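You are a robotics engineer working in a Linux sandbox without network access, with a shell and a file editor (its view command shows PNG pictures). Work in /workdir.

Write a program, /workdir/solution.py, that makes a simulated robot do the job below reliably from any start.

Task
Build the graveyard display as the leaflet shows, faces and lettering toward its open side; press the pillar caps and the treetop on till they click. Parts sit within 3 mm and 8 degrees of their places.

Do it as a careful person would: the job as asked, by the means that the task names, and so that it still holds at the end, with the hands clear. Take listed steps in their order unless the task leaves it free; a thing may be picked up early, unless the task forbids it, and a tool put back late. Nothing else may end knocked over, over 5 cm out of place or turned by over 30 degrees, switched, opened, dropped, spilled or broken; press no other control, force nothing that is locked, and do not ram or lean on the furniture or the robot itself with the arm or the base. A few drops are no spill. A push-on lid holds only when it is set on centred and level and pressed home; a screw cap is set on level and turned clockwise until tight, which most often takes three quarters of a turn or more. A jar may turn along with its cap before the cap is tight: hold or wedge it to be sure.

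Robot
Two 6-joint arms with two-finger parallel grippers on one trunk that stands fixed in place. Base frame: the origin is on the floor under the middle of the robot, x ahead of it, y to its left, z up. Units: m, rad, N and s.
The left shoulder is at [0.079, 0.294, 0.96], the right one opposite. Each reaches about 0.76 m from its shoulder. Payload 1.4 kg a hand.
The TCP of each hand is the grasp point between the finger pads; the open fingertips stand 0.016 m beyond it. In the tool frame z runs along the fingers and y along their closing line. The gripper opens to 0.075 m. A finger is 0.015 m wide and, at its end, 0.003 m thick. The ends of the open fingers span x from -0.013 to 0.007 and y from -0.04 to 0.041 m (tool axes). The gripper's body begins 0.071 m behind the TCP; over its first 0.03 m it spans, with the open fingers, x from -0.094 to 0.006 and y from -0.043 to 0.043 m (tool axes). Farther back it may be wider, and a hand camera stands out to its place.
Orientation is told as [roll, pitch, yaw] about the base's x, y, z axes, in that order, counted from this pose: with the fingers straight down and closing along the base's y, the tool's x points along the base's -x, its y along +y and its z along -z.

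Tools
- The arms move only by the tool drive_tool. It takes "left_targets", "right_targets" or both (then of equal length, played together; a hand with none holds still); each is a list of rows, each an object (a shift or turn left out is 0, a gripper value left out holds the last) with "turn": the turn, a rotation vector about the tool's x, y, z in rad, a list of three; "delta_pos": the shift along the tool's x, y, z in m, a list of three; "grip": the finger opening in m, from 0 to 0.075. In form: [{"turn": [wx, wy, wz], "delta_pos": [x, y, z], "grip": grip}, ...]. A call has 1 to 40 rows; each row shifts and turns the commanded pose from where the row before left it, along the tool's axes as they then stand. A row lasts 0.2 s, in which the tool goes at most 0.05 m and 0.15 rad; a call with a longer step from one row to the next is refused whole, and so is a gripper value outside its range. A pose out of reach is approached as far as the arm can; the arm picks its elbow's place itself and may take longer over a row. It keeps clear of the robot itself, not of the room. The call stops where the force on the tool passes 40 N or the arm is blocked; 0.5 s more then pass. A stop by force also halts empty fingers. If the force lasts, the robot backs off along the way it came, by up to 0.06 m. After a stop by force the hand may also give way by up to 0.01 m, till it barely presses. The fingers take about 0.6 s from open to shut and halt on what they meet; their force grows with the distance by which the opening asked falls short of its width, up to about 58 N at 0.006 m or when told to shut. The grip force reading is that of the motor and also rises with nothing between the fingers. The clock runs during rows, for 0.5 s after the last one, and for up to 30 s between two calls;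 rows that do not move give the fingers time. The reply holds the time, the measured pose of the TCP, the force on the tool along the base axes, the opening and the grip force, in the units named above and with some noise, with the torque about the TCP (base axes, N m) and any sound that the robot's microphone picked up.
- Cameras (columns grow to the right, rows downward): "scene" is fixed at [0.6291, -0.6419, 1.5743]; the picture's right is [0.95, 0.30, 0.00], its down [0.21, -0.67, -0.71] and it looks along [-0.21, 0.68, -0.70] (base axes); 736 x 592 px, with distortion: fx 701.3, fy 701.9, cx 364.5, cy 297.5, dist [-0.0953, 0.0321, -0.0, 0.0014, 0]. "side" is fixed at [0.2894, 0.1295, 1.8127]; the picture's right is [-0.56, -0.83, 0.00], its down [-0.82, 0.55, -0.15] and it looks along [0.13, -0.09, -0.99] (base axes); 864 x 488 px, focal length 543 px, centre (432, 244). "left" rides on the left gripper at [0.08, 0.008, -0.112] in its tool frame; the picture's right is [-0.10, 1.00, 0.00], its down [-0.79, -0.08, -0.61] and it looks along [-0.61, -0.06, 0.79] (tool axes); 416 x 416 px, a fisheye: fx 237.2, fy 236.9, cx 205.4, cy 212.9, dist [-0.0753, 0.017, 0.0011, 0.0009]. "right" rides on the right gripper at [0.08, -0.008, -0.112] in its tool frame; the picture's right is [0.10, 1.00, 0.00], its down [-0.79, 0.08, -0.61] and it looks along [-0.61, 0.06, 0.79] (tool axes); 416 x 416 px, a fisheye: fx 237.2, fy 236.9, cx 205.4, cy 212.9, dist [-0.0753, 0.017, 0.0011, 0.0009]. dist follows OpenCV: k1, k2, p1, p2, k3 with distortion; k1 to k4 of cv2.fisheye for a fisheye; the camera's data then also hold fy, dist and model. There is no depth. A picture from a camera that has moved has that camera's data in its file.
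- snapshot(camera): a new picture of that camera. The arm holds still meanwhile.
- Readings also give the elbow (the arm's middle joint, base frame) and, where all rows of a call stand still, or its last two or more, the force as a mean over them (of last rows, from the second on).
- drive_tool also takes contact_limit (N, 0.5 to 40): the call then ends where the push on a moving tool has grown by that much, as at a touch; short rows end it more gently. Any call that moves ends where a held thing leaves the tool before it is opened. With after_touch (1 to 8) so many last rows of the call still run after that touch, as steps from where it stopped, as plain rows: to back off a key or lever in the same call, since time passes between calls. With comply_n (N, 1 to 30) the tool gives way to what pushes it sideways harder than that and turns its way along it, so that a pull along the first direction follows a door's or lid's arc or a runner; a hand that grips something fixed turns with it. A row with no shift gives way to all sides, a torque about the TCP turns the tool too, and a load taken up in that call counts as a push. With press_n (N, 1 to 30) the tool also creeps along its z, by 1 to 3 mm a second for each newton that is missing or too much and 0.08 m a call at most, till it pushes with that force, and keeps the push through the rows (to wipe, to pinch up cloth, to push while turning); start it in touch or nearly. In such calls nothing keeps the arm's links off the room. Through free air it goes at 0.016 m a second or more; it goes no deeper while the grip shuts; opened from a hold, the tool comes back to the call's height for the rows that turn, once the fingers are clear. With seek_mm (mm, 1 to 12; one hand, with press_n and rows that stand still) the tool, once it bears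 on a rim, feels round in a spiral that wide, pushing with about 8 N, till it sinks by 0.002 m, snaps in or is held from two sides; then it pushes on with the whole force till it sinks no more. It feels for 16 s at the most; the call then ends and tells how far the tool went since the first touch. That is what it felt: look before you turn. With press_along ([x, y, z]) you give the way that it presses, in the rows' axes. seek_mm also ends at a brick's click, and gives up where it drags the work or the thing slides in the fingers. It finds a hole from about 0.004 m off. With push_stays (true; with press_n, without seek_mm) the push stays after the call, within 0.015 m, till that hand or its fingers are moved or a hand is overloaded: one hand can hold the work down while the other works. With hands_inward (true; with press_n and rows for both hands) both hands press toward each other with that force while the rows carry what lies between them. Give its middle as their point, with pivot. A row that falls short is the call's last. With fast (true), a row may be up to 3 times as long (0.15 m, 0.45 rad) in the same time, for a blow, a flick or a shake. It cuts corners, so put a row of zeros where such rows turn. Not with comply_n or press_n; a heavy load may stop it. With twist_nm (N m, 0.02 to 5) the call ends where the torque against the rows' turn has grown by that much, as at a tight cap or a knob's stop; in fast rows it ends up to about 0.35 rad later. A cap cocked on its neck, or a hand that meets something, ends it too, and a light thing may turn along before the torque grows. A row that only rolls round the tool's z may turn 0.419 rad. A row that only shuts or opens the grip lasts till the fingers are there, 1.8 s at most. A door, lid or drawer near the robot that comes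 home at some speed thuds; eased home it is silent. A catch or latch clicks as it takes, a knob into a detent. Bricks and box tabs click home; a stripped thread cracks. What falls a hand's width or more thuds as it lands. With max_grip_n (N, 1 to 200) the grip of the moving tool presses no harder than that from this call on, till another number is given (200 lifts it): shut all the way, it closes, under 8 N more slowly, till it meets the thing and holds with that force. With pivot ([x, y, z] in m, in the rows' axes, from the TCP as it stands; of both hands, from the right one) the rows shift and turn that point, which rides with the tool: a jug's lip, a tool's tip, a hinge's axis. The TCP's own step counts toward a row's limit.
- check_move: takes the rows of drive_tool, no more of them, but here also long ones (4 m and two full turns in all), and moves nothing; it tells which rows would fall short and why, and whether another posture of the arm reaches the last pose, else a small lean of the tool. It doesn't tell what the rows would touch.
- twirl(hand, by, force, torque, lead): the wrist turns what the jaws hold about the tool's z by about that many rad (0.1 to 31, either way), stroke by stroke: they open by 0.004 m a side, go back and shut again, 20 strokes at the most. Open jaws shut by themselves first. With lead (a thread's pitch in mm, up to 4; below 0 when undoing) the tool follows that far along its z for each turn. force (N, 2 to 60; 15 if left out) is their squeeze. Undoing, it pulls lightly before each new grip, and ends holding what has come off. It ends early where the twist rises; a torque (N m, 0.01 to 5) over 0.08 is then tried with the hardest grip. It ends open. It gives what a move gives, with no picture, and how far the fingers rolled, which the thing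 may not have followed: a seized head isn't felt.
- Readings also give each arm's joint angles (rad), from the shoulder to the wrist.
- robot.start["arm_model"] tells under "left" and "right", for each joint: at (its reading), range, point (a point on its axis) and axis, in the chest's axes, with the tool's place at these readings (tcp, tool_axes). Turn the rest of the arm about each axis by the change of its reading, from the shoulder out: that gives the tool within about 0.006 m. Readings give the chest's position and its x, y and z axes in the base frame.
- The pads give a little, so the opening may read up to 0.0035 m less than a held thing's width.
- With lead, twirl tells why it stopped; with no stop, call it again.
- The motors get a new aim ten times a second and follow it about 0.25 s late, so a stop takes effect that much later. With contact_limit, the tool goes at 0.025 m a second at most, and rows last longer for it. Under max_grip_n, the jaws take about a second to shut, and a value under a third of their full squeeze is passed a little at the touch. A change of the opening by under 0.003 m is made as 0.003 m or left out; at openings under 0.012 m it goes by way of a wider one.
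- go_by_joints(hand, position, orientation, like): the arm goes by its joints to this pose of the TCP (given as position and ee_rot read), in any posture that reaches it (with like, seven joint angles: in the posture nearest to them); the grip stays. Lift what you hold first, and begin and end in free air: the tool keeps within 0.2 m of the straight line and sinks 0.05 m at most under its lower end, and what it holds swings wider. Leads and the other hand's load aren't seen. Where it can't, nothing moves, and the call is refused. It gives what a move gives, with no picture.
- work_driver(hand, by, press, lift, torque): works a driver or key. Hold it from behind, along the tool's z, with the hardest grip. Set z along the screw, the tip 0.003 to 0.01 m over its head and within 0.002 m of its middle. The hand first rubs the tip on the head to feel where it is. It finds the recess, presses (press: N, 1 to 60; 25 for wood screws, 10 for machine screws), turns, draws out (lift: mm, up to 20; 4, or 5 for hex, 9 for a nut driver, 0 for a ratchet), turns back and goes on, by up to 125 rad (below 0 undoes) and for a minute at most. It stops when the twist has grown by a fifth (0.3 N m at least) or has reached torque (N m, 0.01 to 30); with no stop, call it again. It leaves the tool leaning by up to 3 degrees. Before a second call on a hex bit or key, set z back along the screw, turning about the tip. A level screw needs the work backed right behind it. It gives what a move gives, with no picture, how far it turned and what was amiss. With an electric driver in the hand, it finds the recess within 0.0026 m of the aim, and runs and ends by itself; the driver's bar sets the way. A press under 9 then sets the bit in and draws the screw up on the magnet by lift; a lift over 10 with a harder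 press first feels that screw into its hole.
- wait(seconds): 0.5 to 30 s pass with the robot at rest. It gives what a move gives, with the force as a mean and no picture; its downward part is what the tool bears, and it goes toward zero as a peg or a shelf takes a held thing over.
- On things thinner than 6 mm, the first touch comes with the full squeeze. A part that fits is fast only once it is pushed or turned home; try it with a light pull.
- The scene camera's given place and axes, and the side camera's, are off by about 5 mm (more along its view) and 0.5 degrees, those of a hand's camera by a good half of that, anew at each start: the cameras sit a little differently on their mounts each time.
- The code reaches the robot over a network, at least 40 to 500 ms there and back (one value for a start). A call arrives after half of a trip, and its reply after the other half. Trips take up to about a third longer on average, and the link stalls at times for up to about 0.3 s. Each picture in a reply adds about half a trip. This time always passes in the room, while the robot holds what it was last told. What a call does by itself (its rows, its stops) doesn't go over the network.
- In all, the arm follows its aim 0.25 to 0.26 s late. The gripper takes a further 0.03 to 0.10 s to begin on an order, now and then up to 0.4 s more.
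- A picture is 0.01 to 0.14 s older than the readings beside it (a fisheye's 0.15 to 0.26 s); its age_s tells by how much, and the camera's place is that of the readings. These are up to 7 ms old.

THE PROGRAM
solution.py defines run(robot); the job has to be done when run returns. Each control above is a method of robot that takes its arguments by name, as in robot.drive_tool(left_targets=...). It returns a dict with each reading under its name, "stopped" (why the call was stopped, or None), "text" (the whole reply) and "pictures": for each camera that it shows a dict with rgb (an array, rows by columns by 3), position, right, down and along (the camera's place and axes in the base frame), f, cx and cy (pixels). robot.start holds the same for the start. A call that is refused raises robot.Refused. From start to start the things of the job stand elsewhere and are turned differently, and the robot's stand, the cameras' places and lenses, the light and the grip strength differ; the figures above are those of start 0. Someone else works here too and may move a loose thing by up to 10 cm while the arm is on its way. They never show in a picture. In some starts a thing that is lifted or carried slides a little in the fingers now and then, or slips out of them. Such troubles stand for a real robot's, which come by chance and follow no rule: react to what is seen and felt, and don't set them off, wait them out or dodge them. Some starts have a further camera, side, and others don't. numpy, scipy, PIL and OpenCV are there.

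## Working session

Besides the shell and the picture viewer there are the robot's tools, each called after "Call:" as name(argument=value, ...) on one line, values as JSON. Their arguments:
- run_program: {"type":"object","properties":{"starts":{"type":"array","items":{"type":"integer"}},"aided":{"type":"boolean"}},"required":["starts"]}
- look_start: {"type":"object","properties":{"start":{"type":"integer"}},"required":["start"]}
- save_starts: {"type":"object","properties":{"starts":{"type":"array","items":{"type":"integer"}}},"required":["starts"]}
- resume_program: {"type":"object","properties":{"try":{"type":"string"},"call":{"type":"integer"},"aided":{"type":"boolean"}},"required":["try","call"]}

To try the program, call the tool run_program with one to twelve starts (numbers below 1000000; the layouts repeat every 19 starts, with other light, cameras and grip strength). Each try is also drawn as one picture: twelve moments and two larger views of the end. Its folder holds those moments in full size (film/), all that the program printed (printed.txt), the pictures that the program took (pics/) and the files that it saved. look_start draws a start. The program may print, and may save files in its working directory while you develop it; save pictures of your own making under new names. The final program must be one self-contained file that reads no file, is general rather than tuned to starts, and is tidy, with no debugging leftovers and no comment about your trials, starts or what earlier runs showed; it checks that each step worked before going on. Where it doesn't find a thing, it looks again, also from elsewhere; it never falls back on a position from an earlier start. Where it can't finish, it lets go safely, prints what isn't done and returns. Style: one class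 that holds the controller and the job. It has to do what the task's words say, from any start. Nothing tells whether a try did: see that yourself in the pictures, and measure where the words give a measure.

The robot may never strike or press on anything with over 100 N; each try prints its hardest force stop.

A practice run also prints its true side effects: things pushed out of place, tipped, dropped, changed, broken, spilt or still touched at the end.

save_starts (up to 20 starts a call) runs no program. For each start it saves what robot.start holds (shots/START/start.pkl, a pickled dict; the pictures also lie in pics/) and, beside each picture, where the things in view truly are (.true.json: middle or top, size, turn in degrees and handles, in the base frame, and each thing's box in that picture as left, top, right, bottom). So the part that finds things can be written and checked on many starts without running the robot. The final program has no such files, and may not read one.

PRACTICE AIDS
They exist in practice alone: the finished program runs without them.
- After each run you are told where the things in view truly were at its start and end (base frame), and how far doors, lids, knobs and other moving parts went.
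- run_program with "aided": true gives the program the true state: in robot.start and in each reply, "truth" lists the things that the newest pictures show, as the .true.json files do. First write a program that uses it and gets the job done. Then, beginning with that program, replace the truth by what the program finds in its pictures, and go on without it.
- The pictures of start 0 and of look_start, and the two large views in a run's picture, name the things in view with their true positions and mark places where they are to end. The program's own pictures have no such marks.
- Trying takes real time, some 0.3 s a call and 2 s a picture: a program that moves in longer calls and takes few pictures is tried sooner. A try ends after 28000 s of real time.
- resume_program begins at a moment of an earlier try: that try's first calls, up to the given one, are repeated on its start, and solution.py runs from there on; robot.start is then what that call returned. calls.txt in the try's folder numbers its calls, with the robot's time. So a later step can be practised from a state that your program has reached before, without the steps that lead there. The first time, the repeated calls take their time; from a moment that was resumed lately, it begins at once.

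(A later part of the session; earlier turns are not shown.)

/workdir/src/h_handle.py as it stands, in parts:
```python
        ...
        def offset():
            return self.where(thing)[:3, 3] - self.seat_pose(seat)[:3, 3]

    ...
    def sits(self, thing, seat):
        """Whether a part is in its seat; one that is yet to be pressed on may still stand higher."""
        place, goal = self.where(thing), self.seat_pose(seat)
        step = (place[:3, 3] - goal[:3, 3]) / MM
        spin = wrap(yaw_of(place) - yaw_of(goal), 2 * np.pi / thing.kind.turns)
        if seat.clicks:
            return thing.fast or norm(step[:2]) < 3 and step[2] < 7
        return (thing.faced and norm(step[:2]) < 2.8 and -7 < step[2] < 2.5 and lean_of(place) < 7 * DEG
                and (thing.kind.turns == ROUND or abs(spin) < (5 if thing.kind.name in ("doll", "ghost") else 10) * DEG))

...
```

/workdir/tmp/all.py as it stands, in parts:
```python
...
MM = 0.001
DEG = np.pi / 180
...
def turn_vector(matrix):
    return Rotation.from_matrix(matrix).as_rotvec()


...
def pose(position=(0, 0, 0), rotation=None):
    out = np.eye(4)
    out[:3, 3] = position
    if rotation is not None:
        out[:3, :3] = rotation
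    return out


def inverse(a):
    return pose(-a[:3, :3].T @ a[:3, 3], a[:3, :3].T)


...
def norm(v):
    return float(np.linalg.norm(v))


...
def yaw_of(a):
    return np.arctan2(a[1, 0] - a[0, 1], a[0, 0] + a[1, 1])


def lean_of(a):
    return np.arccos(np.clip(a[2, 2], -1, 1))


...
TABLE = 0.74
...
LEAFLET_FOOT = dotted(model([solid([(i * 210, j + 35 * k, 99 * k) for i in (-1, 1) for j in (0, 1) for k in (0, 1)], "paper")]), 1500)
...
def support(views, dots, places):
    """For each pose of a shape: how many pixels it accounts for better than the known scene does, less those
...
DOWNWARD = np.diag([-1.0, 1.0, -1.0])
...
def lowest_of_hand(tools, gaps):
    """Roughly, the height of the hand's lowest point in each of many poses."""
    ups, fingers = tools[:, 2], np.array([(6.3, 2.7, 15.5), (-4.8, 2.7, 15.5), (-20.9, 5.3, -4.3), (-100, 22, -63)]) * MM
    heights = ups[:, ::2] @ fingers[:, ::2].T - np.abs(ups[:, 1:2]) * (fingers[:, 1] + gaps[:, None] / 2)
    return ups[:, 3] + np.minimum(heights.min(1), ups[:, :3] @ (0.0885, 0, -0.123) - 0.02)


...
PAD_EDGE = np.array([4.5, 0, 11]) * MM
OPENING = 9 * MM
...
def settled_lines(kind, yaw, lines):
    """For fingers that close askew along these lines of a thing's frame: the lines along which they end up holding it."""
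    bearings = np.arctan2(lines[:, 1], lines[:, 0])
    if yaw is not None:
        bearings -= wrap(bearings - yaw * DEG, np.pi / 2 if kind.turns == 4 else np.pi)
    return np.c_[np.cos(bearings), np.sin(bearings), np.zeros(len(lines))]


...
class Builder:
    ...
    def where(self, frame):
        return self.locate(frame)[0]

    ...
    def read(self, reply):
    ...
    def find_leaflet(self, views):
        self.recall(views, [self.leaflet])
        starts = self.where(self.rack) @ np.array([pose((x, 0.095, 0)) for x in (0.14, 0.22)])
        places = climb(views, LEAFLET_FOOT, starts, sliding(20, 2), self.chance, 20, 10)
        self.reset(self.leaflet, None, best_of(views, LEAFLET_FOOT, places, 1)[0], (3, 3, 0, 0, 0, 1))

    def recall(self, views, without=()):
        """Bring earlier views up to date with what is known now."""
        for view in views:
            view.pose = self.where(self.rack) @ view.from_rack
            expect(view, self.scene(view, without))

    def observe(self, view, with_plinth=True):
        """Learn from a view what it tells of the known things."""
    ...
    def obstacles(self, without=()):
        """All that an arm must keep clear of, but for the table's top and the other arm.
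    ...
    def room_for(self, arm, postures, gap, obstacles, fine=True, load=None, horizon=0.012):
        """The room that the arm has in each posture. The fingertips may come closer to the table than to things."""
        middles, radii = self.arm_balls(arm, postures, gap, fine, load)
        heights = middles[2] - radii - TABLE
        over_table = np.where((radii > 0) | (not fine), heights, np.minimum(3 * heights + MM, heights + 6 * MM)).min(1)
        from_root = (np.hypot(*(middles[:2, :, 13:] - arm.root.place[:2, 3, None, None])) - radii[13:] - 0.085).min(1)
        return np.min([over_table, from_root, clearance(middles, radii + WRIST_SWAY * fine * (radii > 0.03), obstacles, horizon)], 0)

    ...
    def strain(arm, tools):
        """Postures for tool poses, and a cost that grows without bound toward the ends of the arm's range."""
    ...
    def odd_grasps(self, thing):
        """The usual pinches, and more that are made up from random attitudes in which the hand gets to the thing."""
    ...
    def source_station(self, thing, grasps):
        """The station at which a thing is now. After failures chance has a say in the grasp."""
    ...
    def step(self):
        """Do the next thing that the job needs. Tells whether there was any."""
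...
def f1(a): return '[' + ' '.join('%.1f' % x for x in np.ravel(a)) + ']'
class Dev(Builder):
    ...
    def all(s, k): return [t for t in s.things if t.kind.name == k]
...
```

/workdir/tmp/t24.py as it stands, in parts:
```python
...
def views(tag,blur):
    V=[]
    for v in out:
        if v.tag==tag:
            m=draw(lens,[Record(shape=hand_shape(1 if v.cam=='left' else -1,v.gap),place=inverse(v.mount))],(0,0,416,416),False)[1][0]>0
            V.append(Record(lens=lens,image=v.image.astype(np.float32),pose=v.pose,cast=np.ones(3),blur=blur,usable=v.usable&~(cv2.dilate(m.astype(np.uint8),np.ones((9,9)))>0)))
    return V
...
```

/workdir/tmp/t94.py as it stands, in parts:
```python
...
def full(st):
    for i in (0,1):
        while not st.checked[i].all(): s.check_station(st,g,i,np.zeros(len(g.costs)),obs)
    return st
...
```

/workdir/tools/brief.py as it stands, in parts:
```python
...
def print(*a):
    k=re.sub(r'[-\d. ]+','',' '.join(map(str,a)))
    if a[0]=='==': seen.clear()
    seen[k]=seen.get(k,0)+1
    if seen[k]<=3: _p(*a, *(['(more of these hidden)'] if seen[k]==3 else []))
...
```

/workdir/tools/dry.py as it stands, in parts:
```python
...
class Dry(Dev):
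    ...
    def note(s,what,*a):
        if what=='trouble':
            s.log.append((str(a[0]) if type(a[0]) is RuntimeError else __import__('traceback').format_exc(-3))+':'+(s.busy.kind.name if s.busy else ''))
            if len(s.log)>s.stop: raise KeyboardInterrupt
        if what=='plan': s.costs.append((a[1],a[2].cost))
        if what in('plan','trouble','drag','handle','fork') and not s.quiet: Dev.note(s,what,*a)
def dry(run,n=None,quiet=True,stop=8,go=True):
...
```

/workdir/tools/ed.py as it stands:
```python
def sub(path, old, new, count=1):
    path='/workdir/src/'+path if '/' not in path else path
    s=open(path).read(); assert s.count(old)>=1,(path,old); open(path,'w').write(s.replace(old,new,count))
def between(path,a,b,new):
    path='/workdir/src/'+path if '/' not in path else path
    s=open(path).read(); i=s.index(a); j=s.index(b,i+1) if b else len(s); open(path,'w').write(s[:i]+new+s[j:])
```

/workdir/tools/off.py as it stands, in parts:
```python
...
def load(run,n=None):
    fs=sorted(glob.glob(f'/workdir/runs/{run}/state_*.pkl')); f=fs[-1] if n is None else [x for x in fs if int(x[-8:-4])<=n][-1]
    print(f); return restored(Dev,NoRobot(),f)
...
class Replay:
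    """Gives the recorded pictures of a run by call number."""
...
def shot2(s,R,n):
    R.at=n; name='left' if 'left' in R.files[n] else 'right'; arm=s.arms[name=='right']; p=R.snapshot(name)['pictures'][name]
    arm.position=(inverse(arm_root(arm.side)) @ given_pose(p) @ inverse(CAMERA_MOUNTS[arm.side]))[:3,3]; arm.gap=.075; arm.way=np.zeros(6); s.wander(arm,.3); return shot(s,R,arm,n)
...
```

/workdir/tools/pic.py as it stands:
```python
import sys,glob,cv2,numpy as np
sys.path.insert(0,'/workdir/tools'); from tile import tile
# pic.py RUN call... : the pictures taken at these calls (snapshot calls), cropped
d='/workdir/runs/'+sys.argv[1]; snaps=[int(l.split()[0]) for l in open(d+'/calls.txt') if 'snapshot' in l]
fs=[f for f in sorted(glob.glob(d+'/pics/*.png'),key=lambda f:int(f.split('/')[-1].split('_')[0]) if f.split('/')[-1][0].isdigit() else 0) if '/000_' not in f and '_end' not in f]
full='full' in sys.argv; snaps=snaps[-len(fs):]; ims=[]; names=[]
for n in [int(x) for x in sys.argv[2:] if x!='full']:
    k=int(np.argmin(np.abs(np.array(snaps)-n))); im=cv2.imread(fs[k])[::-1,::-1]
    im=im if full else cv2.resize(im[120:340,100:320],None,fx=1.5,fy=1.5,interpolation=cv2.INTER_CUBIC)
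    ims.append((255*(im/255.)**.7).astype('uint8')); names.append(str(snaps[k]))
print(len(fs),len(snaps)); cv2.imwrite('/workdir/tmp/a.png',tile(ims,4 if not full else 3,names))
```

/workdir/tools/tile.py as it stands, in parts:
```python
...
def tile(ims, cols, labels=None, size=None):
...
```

View /workdir/tmp/a.png

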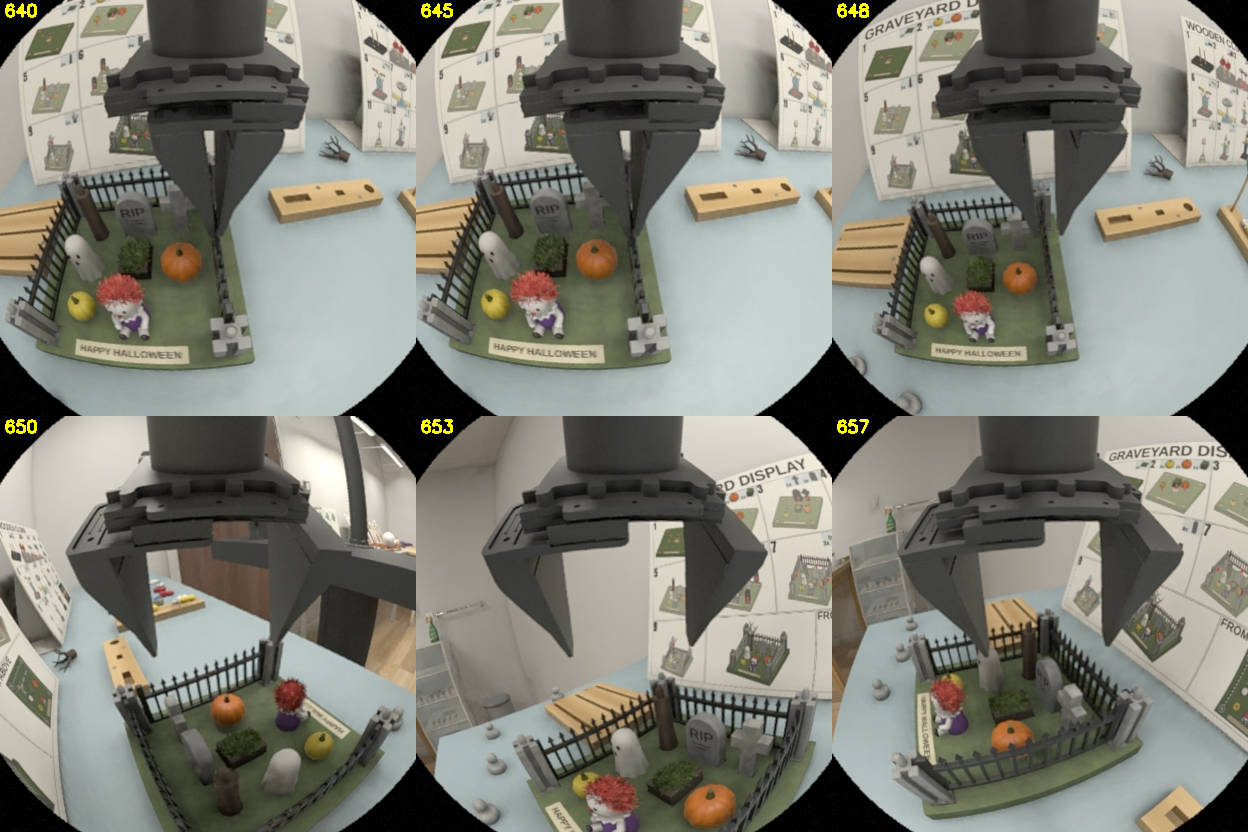

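```bash
cd /workdir && cat > tmp/t311.py <<'E'
import glob,re,numpy as np
rows=[]
for d in sorted(glob.glob('/workdir/runs/06[4689]_*')+glob.glob('/workdir/runs/072_*')+glob.glob('/workdir/runs/058_*')):
    plan=None; downs=[]; pressed=0
    for l in open(d+'/printed.txt',errors='ignore'):
        w=l.split()
        if len(w)<2: continue
        if w[1]=='PLAN': plan=l; downs=[]; pressed=0
        elif w[1]=='down': downs.append(([float(x) for x in re.findall(r'\[(.*?)\]',l)[0].split()],float(w[-1])))
        elif w[1]=='press': pressed+=1
        elif w[1]=='PLACED' and w[-1] in('True','False') and w[3]=='fence' and downs:
            rows.append((d.split('/')[-1],w[0],w[2],downs,pressed)); downs=[]
z=np.array([r[3][-1][0][2] for r in rows]); print(len(rows),np.percentile(z,[0,5,25,50,75,90,95,100]))
al=np.array([r[3][-1][0][1 if r[2]=='back' else 0] for r in rows]); print('along',np.percentile(np.abs(al),[50,75,90,95,100]))
for r in rows:
    if r[4] or r[3][-1][0][2]>2 or len(r[3])>1: print(r)
E
python tmp/t311.py
```

```text
185 [-3.2 -1.6 -0.6  0.1  0.9  1.7  1.9  7.3]
along [0.5  1.1  1.56 1.88 4.8 ]
('058_start213', '389', 'left', [([-0.7, 1.5, 42.1], 8.14), ([1.2, 0.7, -0.6], 3.46)], 0)
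('064_start238', '703', 'left', [([2.4, -0.9, 2.9], 2.76)], 0)
('064_start292', '653', 'left', [([-0.5, -0.2, 7.3], 4.0)], 0)
('064_start292', '764', 'right', [([2.8, 1.5, 32.3], 7.62), ([-0.6, -1.4, 38.9], 7.56), ([3.5, 1.2, 33.3], 4.73), ([2.3, 1.7, 31.6], 7.27), ([1.4, 0.4, 36.2], 6.71), ([2.2, 1.8, 3.0], 2.51)], 0)
('066_start311', '594', 'left', [([-0.6, 0.3, 9.9], 3.64), ([-0.4, 1.6, 4.4], 1.49)], 3)
('068_start314', '472', 'back', [([1.4, -2.6, 40.6], 3.25), ([-0.5, 2.2, 0.4], 0.36)], 0)
('068_start318', '414', 'back', [([2.3, -0.1, 41.0], 5.24), ([2.6, -0.1, 41.3], 7.71), ([0.5, -0.7, -0.5], 2.89)], 0)
('068_start321', '444', 'left', [([-1.5, 0.2, 40.0], 9.14), ([0.1, -0.1, -0.8], 0.6)], 0)
('069_start329', '490', 'back', [([-1.6, 4.0, 3.5], 5.73), ([-1.0, 4.8, 2.3], -0.21)], 3)
('072_start2', '596', 'left', [([0.7, 0.1, 4.9], 5.55), ([-1.2, 0.5, 2.5], 0.94)], 3)
('072_start2', '625', 'right', [([-1.2, 1.1, 5.3], 6.03), ([-2.3, 1.2, 3.1], 1.25)], 3)
('072_start4', '648', 'right', [([-1.8, -0.0, 7.5], 5.34), ([-2.3, -0.4, 4.2], 1.74)], 3)
```

```bash
cd /workdir && cat > tmp/t312.py <<'E'
import glob,re,numpy as np
rows=[]
for d in sorted(glob.glob('/workdir/runs/06[689]_*')+glob.glob('/workdir/runs/072_*')):
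    for l in open(d+'/printed.txt',errors='ignore'):
        w=l.split()
        if len(w)>4 and w[1]=='PLACED' and w[3]=='fence' and w[-1] not in('True','False'):
            rows.append((float(re.findall(r'\[(.*?)\]',l)[0].split()[2]),d.split('/')[-1],l.strip()))
z=np.array([r[0] for r in rows]); print(len(z),np.percentile(z,[0,5,25,50,75,90,95,99,100]))
for r in sorted(rows)[-9:]: print(r)
E
python tmp/t312.py; echo; grep -aE "PLAN|TROUBLE|FOUND|rake |GAP|DRAG" runs/072_start9/printed.txt | awk '$1>=100 && ($1<145 || $1>570)' | sed 's/  */ /g' | cut -c1-120 | head -50
```

```text
276 [-3.1   -2.3   -1.3   -0.6    0.     0.     0.2    1.725  2.8  ]
(0.6, '069_start326', '426 PLACED back fence [0.1 -0.4 0.6 -0.6 -0.1 -0.1] True 4 4')
(0.8, '072_start2', '634 PLACED right fence [-0.5 0.2 0.8 0.6 1.5 -0.3] True 4 4')
(0.8, '072_start5', '1104 PLACED back fence [-0.0 -0.2 0.8 -0.3 -0.0 -0.1] True 1 1')
(0.9, '066_start303', '628 PLACED back fence [0.0 -0.0 0.9 -0.3 0.0 0.3] True 1 1')
(1.4, '069_start330', '677 PLACED back fence [0.0 -0.7 1.4 -0.6 0.0 0.6] True 3 3')
(1.6, '066_start309', '866 PLACED left fence [-1.2 0.0 1.6 -0.7 0.3 0.6] True 4 4')
(2.1, '072_start4', '844 PLACED right fence [-0.7 -0.7 2.1 3.3 0.0 0.6] True 4 4')
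(2.2, '072_start4', '657 PLACED right fence [-0.5 -1.0 2.2 0.0 0.0 0.9] True 4 4')
(2.8, '066_start311', '624 PLACED left fence [0.4 -1.8 2.8 -2.6 0.0 0.0] False 4 4')

106 TROUBLE dropped on purpose cap [439.2 251.4 816.5]
106 TROUBLE the cap has slipped out of the fingers
107 DRAG [-158.6 18.3 0.0] 157.46 6.65 ['treetop']
113 FOUND cap [501.4 138.5 740.0] up [0.0 0.0 1.0] yaw -1 [1236.8 1542.5 1424.2] 
113 DRAG [-158.7 17.8 0.0] 157.67 6.61 ['treetop']
120 DRAG [-158.7 18.1 0.0] 157.85 6.63 ['treetop']
120 PLAN t354 cpu47 aside treetop [486.1 -124.2] right cost 1.3 to [480.5 -137.4] tilts 4 4 w17 z6 lean False
134 DRAG [-158.7 18.1 0.0] 157.88 5.93 []
140 DRAG [-157.0 16.2 0.0] 155.87 6.08 []
572 PLAN t1502 cpu134 front left pillar [527.9 176.8] left cost 7.6 to [443.3 179.7] tilts 0 0 w18 z24 lean False
587 GAP cap [498.4 135.7 741.5] -515/570
609 FOUND cap [538.8 235.3 740.0] up [0.0 0.0 1.0] yaw 31 [1334.7 2103.1 1974.2] 
615 PLAN t1648 cpu146 front left pillar [442.8 179.7] left cost 2.6 to front left pillar tilts 39 50 w18 z49 lean False
639 TROUBLE no way to move the pillar
640 TROUBLE no way to move the pillar
646 FOUND pillar [806.6 229.4 740.0] up [0.0 0.0 1.0] yaw 25 [1143.3 3125.4 2841.0] err[3.1 -1.2 0.1]
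650 TROUBLE no way to move the pillar
651 TROUBLE no way to move the pillar
662 FOUND pillar [807.2 228.7 740.0] up [0.0 0.0 1.0] yaw 21 [1031.1 2694.5 2471.3] err[4.0 -1.8 0.1]
666 TROUBLE no way to move the pillar
667 TROUBLE no way to move the pillar
679 GAP cap [478.3 154.3 740.0] -203/278
682 FOUND cap [466.2 163.7 740.0] up [0.0 0.0 1.0] yaw -7 [1879.8 2159.0 2064.1] 
682 FOUND pillar [807.0 229.7 740.0] up [0.0 0.0 1.0] yaw 28 [670.8 1546.0 1328.6] err[3.5 -0.6 0.1]
689 TROUBLE no way to move the pillar
691 TROUBLE no way to move the pillar
706 FOUND pillar [806.4 229.4 740.0] up [0.0 0.0 1.0] yaw 119 [1120.6 2878.4 2702.9] err[3.0 -0.9 0.1]
713 TROUBLE no way to move the pillar
713 TROUBLE no way to move the pillar
```

```bash
cd /workdir && PYTHONPATH=tools python - <<'E'
from ed import *
between('src/h_handle.py','''            if len(seat.on) == 2 and 2.5 * MM < offset()[2] < 16 * MM:''','''            self.note("down", offset(), aside, seat, arm)
            if seat.clicks''','')
E
grep -n "def between" -A8 tools/ed.py; sed -n '/def sink/,/rim = seat.depth/p' src/h_handle.py; cat > tmp/t313.py <<'E'
exec(open('/workdir/tools/dry.py').read().split("if __name__")[0])
s=dry('072_start9',639,go=False)
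for t in s.parts:
    if t not in s.seated.values(): print(t.kind.name,t.lost,f1(s.where(t)[:3,3]*1e3),'lean %.0f'%(lean_of(s.where(t))/DEG),t.failures)
print(f1(s.where(s.plinth)[:3,3]*1e3),f1(s.where(s.rack)[:3,3]*1e3),f1(s.where(s.leaflet)[:3,3]*1e3))
t=[t for t in s.all('pillar') if t not in s.seated.values()][0]; s.busy=t
for k in range(3):
    g=s.odd_grasps(t); st=s.source_station(t,g); print(len(g.costs),np.isfinite(st.costs).sum((1,2)),st.costs.min((1,2)))
    m=s.plan([t]); print(m and m.cost)
E
python tmp/t313.py 2>&1 | tail -22; grep -aE "PLAN.*pillar" runs/06[89]_start{313,332}/printed.txt | cut -c1-160
```

```text
4:def between(path,a,b,new):
5-    path='/workdir/src/'+path if '/' not in path else path
6-    s=open(path).read(); i=s.index(a); j=s.index(b,i+1) if b else len(s); open(path,'w').write(s[:i]+new+s[j:])
        def sink():
            """Go down by stages for as long as the thing follows and does not just slide or turn in the fingers."""
            while True:
                before = offset()[2]
                lower(max(before - 13 * MM, -4 * MM), 4, 2)
                if not 2 * MM < offset()[2] < before - 9 * MM:
                    self.track_held(self.snapshot(arm))
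                    if not 2 * MM < offset()[2] < before - 5 * MM or lean_of(self.where(thing)) > 5 * DEG:
                        break
            self.note("down", offset(), aside, seat, arm)
            if seat.clicks and offset()[2] < -2 * MM:
                self.doubtful = True
                raise RuntimeError(f"the {seat.name} has met nothing to carry it")
            return (offset()[2] < 5 * MM or seat.clicks) and norm(offset()[:2]) < 5 * MM and lean_of(self.where(thing)) < 12 * DEG

        rim = seat.depth
pillar False [804.6 229.8 740.0] lean 0 1
fence False [648.5 200.8 744.0] lean 0 0
fence False [686.7 200.6 744.0] lean 0 0
fence False [610.3 201.0 744.0] lean 0 0
cap False [540.8 219.6 740.0] lean 0 0
cap False [478.3 154.3 740.0] lean 0 0
cap False [538.7 234.1 740.0] lean 0 1
cap False [485.7 272.0 740.0] lean 0 0
treetop False [479.2 -137.3 747.2] lean 84 0
[488.5 -1.5 740.0] [648.5 200.8 740.0] [751.7 10.1 740.0]
324 [0 0] [inf inf]
None
324 [0 0] [inf inf]
None
324 [0 0] [inf inf]
None
runs/068_start313/printed.txt:326 PLAN t750 cpu56 back left pillar [441.7 204.6] left cost 0.9 to back left pillar tilts 20 20 w18 z49 lean False
runs/068_start313/printed.txt:347 PLAN t795 cpu58 back right pillar [490.1 220.6] left cost 2.7 to back right pillar tilts 40 40 w18 z49 lean False
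runs/068_start313/printed.txt:367 PLAN t835 cpu60 front left pillar [533.5 178.7] left cost 0.6 to front left pillar tilts 10 10 w18 z37 lean False
runs/068_start313/printed.txt:391 PLAN t876 cpu63 front right pillar [804.7 229.8] left cost 32.3 to [440.3 -238.7] tilts 69 61 w18 z49 lean True
runs/068_start313/printed.txt:401 PLAN t899 cpu63 front right pillar [822.5 244.6] left cost 2.6 to front right pillar tilts 68 54 w18 z45 lean False
runs/068_start313/printed.txt:447 PLAN t995 cpu68 aside pillar [424.4 -69.3] left cost 1.5 to [482.7 211.2] tilts 57 56 w18 z49 lean False
runs/068_start313/printed.txt:453 PLAN t1006 cpu69 front right pillar [490.5 207.7] left cost 1.0 to front right pillar tilts 20 20 w18 z37 lean False
runs/069_start332/printed.txt:314 PLAN t790 cpu60 back left pillar [443.8 204.6] left cost 0.9 to back left pillar tilts 20 20 w18 z49 lean False
runs/069_start332/printed.txt:335 PLAN t838 cpu62 back right pillar [492.4 221.0] left cost 2.9 to back right pillar tilts 50 50 w18 z49 lean False
runs/069_start332/printed.txt:355 PLAN t882 cpu64 front left pillar [535.4 178.3] left cost 0.7 to front left pillar tilts 10 10 w18 z37 lean False
runs/069_start332/printed.txt:375 PLAN t920 cpu67 front right pillar [806.2 229.2] left cost 10.2 to [442.2 -178.8] tilts 70 70 w25 z54 lean True
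runs/069_start332/printed.txt:379 PLAN t933 cpu69 front right pillar [805.0 226.7] left cost 9.9 to [442.3 -178.7] tilts 70 70 w25 z54 lean True
runs/069_start332/printed.txt:389 PLAN t953 cpu73 front right pillar [806.7 228.9] left cost 8.9 to [442.5 -178.8] tilts 70 70 w25 z54 lean True
runs/069_start332/printed.txt:402 PLAN t982 cpu74 front right pillar [805.2 228.6] left cost 5.8 to [442.5 -178.8] tilts 70 69 w26 z53 lean False
runs/069_start332/printed.txt:408 PLAN t999 cpu75 front right pillar [442.6 -177.1] right cost 0.6 to front right pillar tilts 10 10 w18 z49 lean False
```

```bash
cd /workdir && PYTHONPATH=tools python - <<'E'
from ed import *
sub('src/h_handle.py','''            return (offset()[2] < 5 * MM or seat.clicks)''','''            return (offset()[2] < 6 * MM or seat.clicks)''')
sub('src/h_handle.py','''        return (thing.faced and norm(step[:2]) < 2.8 and -7 < step[2] < 2.5 and lean_of(place) < 7 * DEG''','''        return (thing.faced and norm(step[:2]) < 2.8 and -7 < step[2] < (1.8 if seat.on else 2.5) and lean_of(place) < 7 * DEG''')
E
grep -n "click(" src/*.py; cat > tmp/t314.py <<'E'
exec(open('/workdir/tools/dry.py').read().split("if __name__")[0])
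for run,n in (('072_start9',639),('069_start332',375),('068_start313',391)):
    s=dry(run,n,go=False)
    t=max(s.all('pillar'),key=lambda t:t.place[0,3]); s.busy=t; arm=s.arms[0]
    print(run,f1(t.place[:3,3]*1e3),'root',f1(arm.root.place[:3,3]*1e3),f1(turn_vector(arm.root.place[:3,:3])/DEG),'flaws',f1(arm.flaws[6:12]/DEG))
    place=t.place; count=20000; obs=s.obstacles([t]); names=['beam','furn']+[x.kind.name for x in s.things if x is not t and not x.lost]
    for (middle,yaw,width) in t.kind.tips:
        angles=s.chance.normal((0,-1.28,0),(0.2,0.08,0.15),(count,3)); out=place[:3,3]-arm.root.place[:3,3]; angles[:,0]+=np.arctan2(out[1],out[0])
        tools=np.tile(np.eye(4),(count,1,1)); tools[:,:3,:3]=place[:3,:3].T@Rotation.from_euler('ZYZ',angles).as_matrix()@DOWNWARD
        tools[:,:3,3]=np.multiply(middle,MM)-tools[:,:3,:3]@PAD_EDGE; gaps=np.full(count,width*MM+OPENING)
        lines=settled_lines(t.kind,yaw,tools[:,:3,1]); P,strain=s.strain(arm,place@tools)
        a=np.sum(lines*tools[:,:3,1],1)>np.cos(14*DEG); b=tools[:,2,0]<-.85; c=strain<30; d=lowest_of_hand(place@tools,gaps)>TABLE
        k=np.flatnonzero(a&b&c&d)[:700]; print(' ',width,a.sum(),b.sum(),c.sum(),d.sum(),'c&d',(c&d).sum(),len(k),'minstrain %.1f'%strain[d].min())
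        if len(k): print('    ',[(n,round(float(r.max()*1e3),1)) for n,o in zip(names,obs) for r in [s.room_for(arm,P[k],gaps[0],[o],False)] if r.max()<.003],s.room_for(arm,P[k],gaps[0],obs,False).max())
E
python tmp/t314.py 2>&1 | tail -22
```

```text
src/h_handle.py:326:                    thing.fast = offset()[2] < rim - 1.5 * MM and self.click(arm, thing.place[:3, 3], self.where(thing)[:3, 3])
src/h_handle.py:343:    def click(self, arm, tip, over, hardest=34):
src/h_handle.py:448:        tree.fast |= self.click(move.arm, FINGERTIPS, apply(home, FORK), 10 if tree.fast else 34)
072_start9 [804.6 229.8 740.0] root [60.8 301.3 961.8] [0.2 -0.5 0.0] flaws [-0.4 0.3 0.3 -0.2 -2.1 4.1]
  18 572 19906 16257 5253 c&d 2527 0 minstrain 0.8
  25 9487 19899 16178 5440 c&d 2542 700 minstrain 0.9
     [('leaflet', -12.3)] -0.012343539431361931
069_start332 [806.2 229.2 740.0] root [61.3 301.2 959.9] [0.0 -0.6 0.0] flaws [-0.4 -0.1 0.2 -0.2 -2.0 4.1]
  18 807 19902 15724 5400 c&d 2230 0 minstrain 0.9
  25 8427 19904 15762 5383 c&d 2250 700 minstrain 1.0
     [] 0.004388086427367992
068_start313 [804.7 229.8 740.0] root [61.3 301.2 960.2] [0.0 -0.6 0.0] flaws [-0.5 -0.1 0.4 -0.3 -2.0 4.2]
  18 365 19908 16451 5329 c&d 2691 0 minstrain 0.9
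  25 10435 19900 16409 5348 c&d 2685 700 minstrain 0.9
     [] 0.001528954166584164
```

```bash
cd /workdir && cat > tmp/t315.py <<'E'
exec(open('/workdir/tools/off.py').read())
import io,contextlib,collections
res=collections.defaultdict(list)
for d in sorted(glob.glob('/workdir/runs/06[689]_*')+glob.glob('/workdir/runs/072_*')+glob.glob('/workdir/runs/05[48]_*')):
    with contextlib.redirect_stdout(io.StringIO()):
        try: s=load(os.path.basename(d),60)
        except Exception as e: continue
    L=inverse(s.where(s.rack))@s.where(s.leaflet); res[int(d.split('start')[1])%19].append('(%.0f %.0f %.1f)'%(L[0,3]*1e3,L[1,3]*1e3,yaw_of(L)/DEG))
for k in sorted(res): print(k,*res[k])
E
python tmp/t315.py 2>&1 | tail -22; python tools/pic.py 072_start9 650 666 713 full
```

```text
0 (137 111 -0.3) (138 114 -0.0) (136 111 0.3) (135 112 -0.2)
1 (200 112 0.8) (200 110 -0.2) (199 114 1.3) (197 112 0.3)
2 (199 111 0.7) (203 113 0.6) (188 112 0.3) (195 111 0.3)
3 (199 109 -0.3) (199 113 1.4) (197 112 -0.1) (201 108 0.4)
4 (187 111 -0.5) (192 112 -0.8) (202 110 0.8) (193 109 -0.5)
5 (224 110 0.7) (234 110 1.3) (224 113 -0.8) (225 110 0.7)
6 (218 95 1.8) (206 95 1.0) (206 96 1.5) (215 96 2.0)
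7 (186 108 -1.2) (187 113 -1.5) (187 108 -0.1)
8 (203 112 1.1) (201 110 0.1) (196 112 -0.4) (203 114 0.8)
9 (209 107 -0.1) (208 103 1.7) (216 105 1.2) (190 105 1.0)
10 (211 107 -1.0) (215 107 -1.0) (212 109 -1.2) (213 106 -1.1) (202 108 -0.7)
11 (167 107 0.6) (180 106 0.0) (176 107 0.5) (179 110 1.2)
12 (200 112 1.4) (198 111 0.6) (195 111 -0.4) (202 113 1.1)
13 (222 111 1.0) (208 108 -0.8)
14 (237 112 0.1) (226 106 0.5)
15 (173 89 1.6) (164 87 2.2) (173 89 1.6)
16 (200 112 0.6) (200 114 0.7) (195 109 -0.4)
17 (219 86 -2.2) (225 82 -0.4) (222 83 -1.1)
18 (192 101 -0.3) (195 105 1.7) (186 102 -0.9)
234 234
```

View /workdir/tmp/a.png

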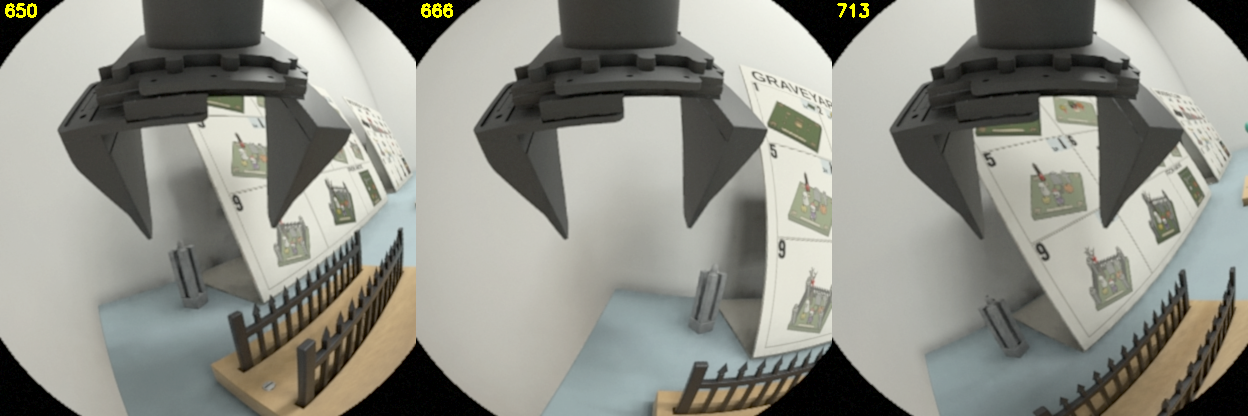

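```bash
cd /workdir && sed -n '/^def traits_of/,$p' src/c_vision2.py | head -150; grep -n "PAINTS" -A14 src/b_shapes.py | head -40
```

```text
def traits_of(image, table):
    """For each pixel: its tone less that of the table nearby, how much it looks like part of a thin dark mark,
    and how far an edge may have smeared its hue."""
    tones = tones_of(image) - table
    light = np.ascontiguousarray(tones[..., 0])
    dip = np.clip((cv2.morphologyEx(light, cv2.MORPH_BLACKHAT, np.ones((9, 9))) - 0.1) / 0.25, 0, 1)
    edge = blurred(cv2.morphologyEx(light, cv2.MORPH_GRADIENT, np.ones((3, 3))), 1.0)
    bare = ((np.hypot(tones[..., 1], tones[..., 2]) < 0.03) & (edge < 0.15) & (light > -1)).astype(np.float32)
    tones[..., 0] -= smoothed(light * bare, 14) / (smoothed(bare, 14) + 0.02)
    return np.dstack([tones, dip, 0.2 * np.maximum(edge - 0.08, 0)]).reshape(-1, 5).astype(np.float16)


def likeness(traits, paints, rise=1.0):
    """How well pixels agree with paints on faces that look upward by rise: from 0 to 1."""
    traits = traits.astype(np.float32)
    off = traits[..., :3] - PAINT_TONES[paints]
    light = off[..., 0] - 0.27 * (rise - 1)
    distance = ((light * np.where(light > 0, 4.5, 2.4 + 4 * PLAIN[paints])) ** 2
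                + (off[..., 1] ** 2 + off[..., 2] ** 2) / (HUE_SPREADS[paints] ** 2 + traits[..., 4] ** 2))
    alike = 1 / (1 + (distance / 6) ** 2)
    return alike + traits[..., 3] * (MARKS[paints] * (1 - alike) - PLAIN[paints] * alike)


def expect(view, bodies, afresh=True):
    """Note in a view how near the bodies are at each pixel, and how well they or the table account for it."""
    if afresh:
        view.explained = np.maximum(view.bare, np.float32(0.75))
        view.nearness = np.where(view.usable, np.float32(0), np.float32(1e3)).ravel()
    nearness, faces = (layer.ravel() for layer in draw(view.lens, bodies, (0, 0, view.lens.width, view.lens.height), False))
    pixels = np.flatnonzero(nearness > view.nearness)
    paints = np.concatenate([body.shape.paints for body in bodies])[faces[pixels] - 1]
    rises = np.concatenate([body.shape.normals @ (view.pose @ body.place)[2, :3] for body in bodies])[faces[pixels] - 1]
    known = np.flatnonzero((paints > 0) & (paints < CLUTTER))
    fitting = np.where(paints >= CLUTTER, np.float32(0.75), np.float32(0))
    fitting[known] = likeness(view.traits[pixels[known]], paints[known], rises[known])
    view.explained[pixels] = np.maximum(fitting, view.bare[pixels])
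    view.nearness[pixels] = nearness[pixels]


def glimpse(view, points):
    """The pixel numbers of points (x, y and z tables in the camera's frame), their distances, and which are in sight."""
    columns, rows = project(view.lens, *points)
    distances = np.sqrt(points[0] ** 2 + points[1] ** 2 + points[2] ** 2)
    inside = (columns > 0) & (columns < view.lens.width - 1) & (rows > 0) & (rows < view.lens.height - 1)
    pixels = np.where(inside, (rows + 0.5).astype(np.int32) * view.lens.width + (columns + 0.5).astype(np.int32), 0)
    return pixels, distances, inside & ((distances - 5 * MM) * view.nearness[pixels] < 1)


def support(views, dots, places):
    """For each pose of a shape: how many pixels it accounts for better than the known scene does, less those
    that it accounts for worse; how many it covers; and how many of these have its paint."""
    if len(places) * len(dots.paints) > 2e5:
        return np.hstack([support(views, dots, half) for half in np.array_split(places, 2)])
    totals = np.zeros((3, len(places)))
    rises = places[:, 2, :3].astype(np.float32) @ (dots.normals / np.linalg.norm(dots.normals, axis=0))
    for view in views:
        seen = np.moveaxis((inverse(view.pose) @ places)[:, :3], 1, 0).astype(np.float32)
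        points = seen[..., :3] @ dots.points + seen[..., 3:]
        facing = -np.sum(points * (seen[..., :3] @ dots.normals), 0)
        owners, numbers = np.nonzero(facing > 0)
        pixels, distances, clear = glimpse(view, points[:, owners, numbers])
        owners, numbers, pixels = owners[clear], numbers[clear], pixels[clear]
        areas = facing[owners, numbers] * view.lens.fx ** 2 / distances[clear] ** 3
        alike = likeness(view.traits[pixels], dots.paints[numbers], rises[owners, numbers])
        alike = np.where(dots.paints[numbers] >= CLUTTER, 0.75 * (1 - view.bare[pixels]), alike)
        explained = view.explained[pixels]
        for total, share in zip(totals, (alike - explained - 0.3 * (1 - alike) * (1 - explained), 1, alike)):
            total += np.bincount(owners, areas * share, len(places))
    return totals


def climb(views, dots, places, spread, chance, tries=14, rounds=8):
    """Move each pose to where the views support it best, by shrinking random steps about the shape's middle.

    The first steps are random mixtures of the rows of spread."""
    for scale in np.geomspace(1, 0.15, rounds):
        steps = scale * chance.normal(size=(len(places), tries, len(spread))) @ spread
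        steps[:, 0] = 0
        turns = Rotation.from_rotvec(steps[..., 3:].reshape(-1, 3)).as_matrix().reshape(len(places), tries, 3, 3)
        trials = np.repeat(places[:, None], tries, 1)
        trials[..., :3, :3] = turns @ trials[..., :3, :3]
        trials[..., :3, 3] += steps[..., :3] + (places[:, None, :3, :3] - trials[..., :3, :3]) @ dots.middle
        gains = support(views, dots, trials.reshape(-1, 4, 4))[0].reshape(len(places), tries)
        places = trials[np.arange(len(places)), gains.argmax(1)]
    return places


def sliding(shift, spin):
    """Steps on a level floor, of so many mm and degrees."""
    return tumbling(shift, spin)[[0, 1, 5]]


def tumbling(shift, spin):
    """Steps in all directions, of so many mm and degrees."""
    return np.diag(np.repeat([shift, spin], 3) * UNITS)


def best_of(views, dots, places, count):
    """The poses that the views support best."""
    return places[np.argsort(-support(views, dots, places)[0])[:count]]


def best_turned(views, kind, place, chance):
    """The best supported of the poses that a part can take on the same spot by turning on its floor."""
    views = sorted(views, key=lambda view: -support([view], kind.dots, place[None])[1, 0])[:7]
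    spins = np.arange(0, 360 / (kind.turns if lean_of(place) < 10 * DEG else 1), 30) * DEG
    places = np.array([turned_about(place, apply(place, kind.shape.middle), Z * spin) for spin in spins])
    places = best_of(views, kind.dots, climb(views, kind.dots, places, sliding(3, 10), chance, 12, 5), 3)
    return best_of(views, kind.dots, climb(views, kind.dots, places, sliding(1.5, 7), chance, 20), 1)[0]


ODD_ATTITUDE = 12
GROUND_RISE = 5 * MM
LOW_VIEW, HIGH_VIEW = 70 * MM, 110 * MM
GROUND_COLUMNS = len(np.arange(-0.122, 0.56, 0.003))
HEIGHT_CELLS = 200
SIGHT_STEPS = np.array([20, 30, 42, 56, 75, 100, 130, 170, 220]) * MM
SIDES = np.array([rot_z(yaw * DEG) @ rot_y(-40 * DEG) @ X for yaw in range(0, 360, 45)])
JITTERS = np.array([pose((x, y, 0)) for x, y in product((-1.8 * MM, 0, 1.8 * MM), repeat=2)])


def height_cells(points):
    cells = np.clip(((points[..., :2] + (0, 0.7)) / 0.007).astype(int), 0, HEIGHT_CELLS - 1)
    return cells[..., 0], cells[..., 1]


FACE_SPINS = np.array([pose(rotation=rot_z(spin)) for spin in np.arange(0, 360, 5) * DEG])


def face_evidence(view, kind, places):
    """For each pose of a thing: how much the view speaks for the marks of its face being where that pose has them."""
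    evidence = np.zeros(len(places))
    seen = np.moveaxis((inverse(view.pose) @ places)[:, :3], 1, 0)
    for marks, plain, normal, contrast in kind.face:
        points = seen[..., :3] @ (np.r_[marks, plain].T * MM) + seen[..., 3:]
        pixels, distances, clear = glimpse(view, points)
        light = view.traits[pixels, 0].astype(float)
        darker = np.median(light[:, len(marks):], 1) - light[:, :len(marks)].mean(1)
        facing = -np.sum(points[..., 0] * (seen[..., :3] @ normal), 0) / distances[:, 0]
        weight = clear.all(1) * np.clip(2 * facing - 0.4, 0, 1) * np.minimum(0.22 / distances[:, 0], 1) ** 2
        evidence += weight * np.clip(darker / contrast - 0.5, -0.5, 1) / len(kind.face)
    return evidence


4:PAINTS = {
5-    "table": (0, 0, 0), "grass": (-0.56, -0.025, -0.435), "bare": (-0.6, 0.28, -0.35), "peg": (-0.1, 0.26, -0.36),
6-    "label": (0.32, 0.16, -0.21), "text": (-0.1, 0.17, -0.21), "stone": (-0.3, 0.105, -0.045),
7-    "groove": (-0.9, 0.1, -0.045), "ink": (-1.1, 0.12, -0.06), "writing": (-0.6, 0.1, -0.045),
8-    "iron": (-1.25, 0.13, -0.09), "bark": (-1.15, 0.27, -0.19), "soil": (-1.25, 0.18, -0.2),
9-    "moss": (-1.15, -0.085, -0.66), "orange": (-0.2, 0.78, -0.87), "yellow": (0.05, 0.24, -1.08),
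10-    "stalk": (-0.9, 0.15, -0.62), "white": (0.25, 0.115, -0.06), "hair": (-0.8, 1.12, -0.14),
11-    "dress": (-0.95, 0.52, 0.67), "wood": (-0.05, 0.31, -0.38), "hand": (-1.15, 0.13, -0.08),
12-    "orange pit": (-1.15, 0.92, -1.15), "yellow pit": (-0.9, 0.35, -1.3),
13-    "paper": (0.35, 0.13, -0.09), "other": (0, 0.13, -0.09),
14-}
15:PAINT_TONES = np.array(list(PAINTS.values()), np.float32)
16:CLUTTER = list(PAINTS).index("paper")
17-
18-
19-def solid(points, paint, holes=()):
20-    """The convex hull of points, less the solids in holes."""
21-    points = np.asarray(points, float) * MM
22-    hull = ConvexHull(points)
23-    planes = hull.equations[np.sort(np.unique(np.round(hull.equations, 5), axis=0, return_index=True)[1])]
24-    corners = points[hull.vertices]
25-    outline = corners
26-    if np.ptp(points, axis=0).max() > 40 * MM and len(corners) <= 16:
27-        outline = np.concatenate([(corners[:, None] * k + corners * (1 - k)).reshape(-1, 3) for k in (0.25, 0.5)])
28-    return Record(normals=planes[:, :3], offsets=-planes[:, 3], corners=corners, outline=outline,
29:                  triangles=points[hull.simplices], paint=list(PAINTS).index(paint), holes=holes)
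30-
31-
32-def moved(solids, place):
33-    out = []
34-    for part in solids:
35-        normals = part.normals @ place[:3, :3].T
36-        out.append(Record(normals=normals, offsets=part.offsets + normals @ place[:3, 3],
37-                          corners=apply(place, part.corners), outline=apply(place, part.outline),
38-                          triangles=apply(place, part.triangles), paint=part.paint,
39-                          holes=moved(part.holes, place)))
40-    return out
41-
42-
43-def block(x, y, width, depth, low, high):
```

```bash
cd /workdir && cat > tmp/t316.py <<'E'
exec(open('/workdir/tools/off.py').read())
import io,contextlib
os.chdir('/workdir/tmp/out')
Dev.pics=False
for run in sys.argv[1:]:
  with contextlib.redirect_stdout(io.StringIO()):
    first=min(n for n in [int(x[-8:-4]) for x in glob.glob(f'/workdir/runs/{run}/state_*.pkl')] if n>25)
    s=load(run,first); R=Replay(run); views=[]
    for n in sorted(R.files):
        if n<=first: views.append(s.observe(shot2(s,R,n)))
  def show_():
    L=inverse(s.where(s.rack))@s.where(s.leaflet); return '(%.0f %.0f %.1f)'%(L[0,3]*1e3,L[1,3]*1e3,yaw_of(L)/DEG)
  out=[show_()]
  for k in range(3): s.find_leaflet(views); out.append(show_())
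  s.recall(views,[s.leaflet]); P=np.array([s.where(s.leaflet)@pose((x*MM,0,0)) for x in range(-30,31,6)]); g=support(views,LEAFLET_FOOT,P)[0]
  print(run,len(views),*out,(g-g.max()).round().astype(int),int(g.max()))
E
python tmp/t316.py 072_start9 068_start313 069_start332 072_start4 072_start2 072_start11 072_start0 2>&1 | tail
```

```text
072_start9 16 (190 105 1.0) (209 105 1.3) (208 105 1.1) (209 106 0.7) [-3266 -2967  -764  -879 -1161     0 -1531 -1230 -3455 -3527 -4289] 32764
068_start313 16 (209 103 1.7) (220 104 1.3) (208 104 1.0) (222 104 2.0) [-3264 -2228 -1496 -1173  -877     0 -1933 -3210 -4556 -5769 -7622] 34488
069_start332 16 (216 105 1.1) (208 105 0.7) (209 105 1.1) (216 104 1.2) [-4236 -2441 -2012  -940  -388     0 -1324 -3207 -3816 -4538 -6893] 33970
072_start4 16 (195 110 -0.6) (194 112 -0.3) (196 112 -0.7) (199 110 0.1) [-3031 -2142 -2488 -1053  -718     0  -743 -1536 -3085 -4310 -3341] 39930
072_start2 16 (195 111 0.3) (198 113 1.1) (194 112 0.8) (195 112 0.4) [-6803 -5712 -3582 -1832 -2688     0 -1303 -2719 -4106 -5161 -7028] 43163
072_start11 16 (179 110 1.2) (179 109 1.0) (178 108 1.7) (178 110 1.2) [-4283 -3086 -1478 -1383 -1437     0 -1127 -1655 -2089 -3583 -5369] 28992
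072_start0 16 (134 112 -0.1) (133 112 -0.3) (135 112 -0.4) (134 111 -1.4) [-3937 -3495 -1998 -1650 -1443     0 -1304 -2471 -4253 -5837 -7378] 34453
```

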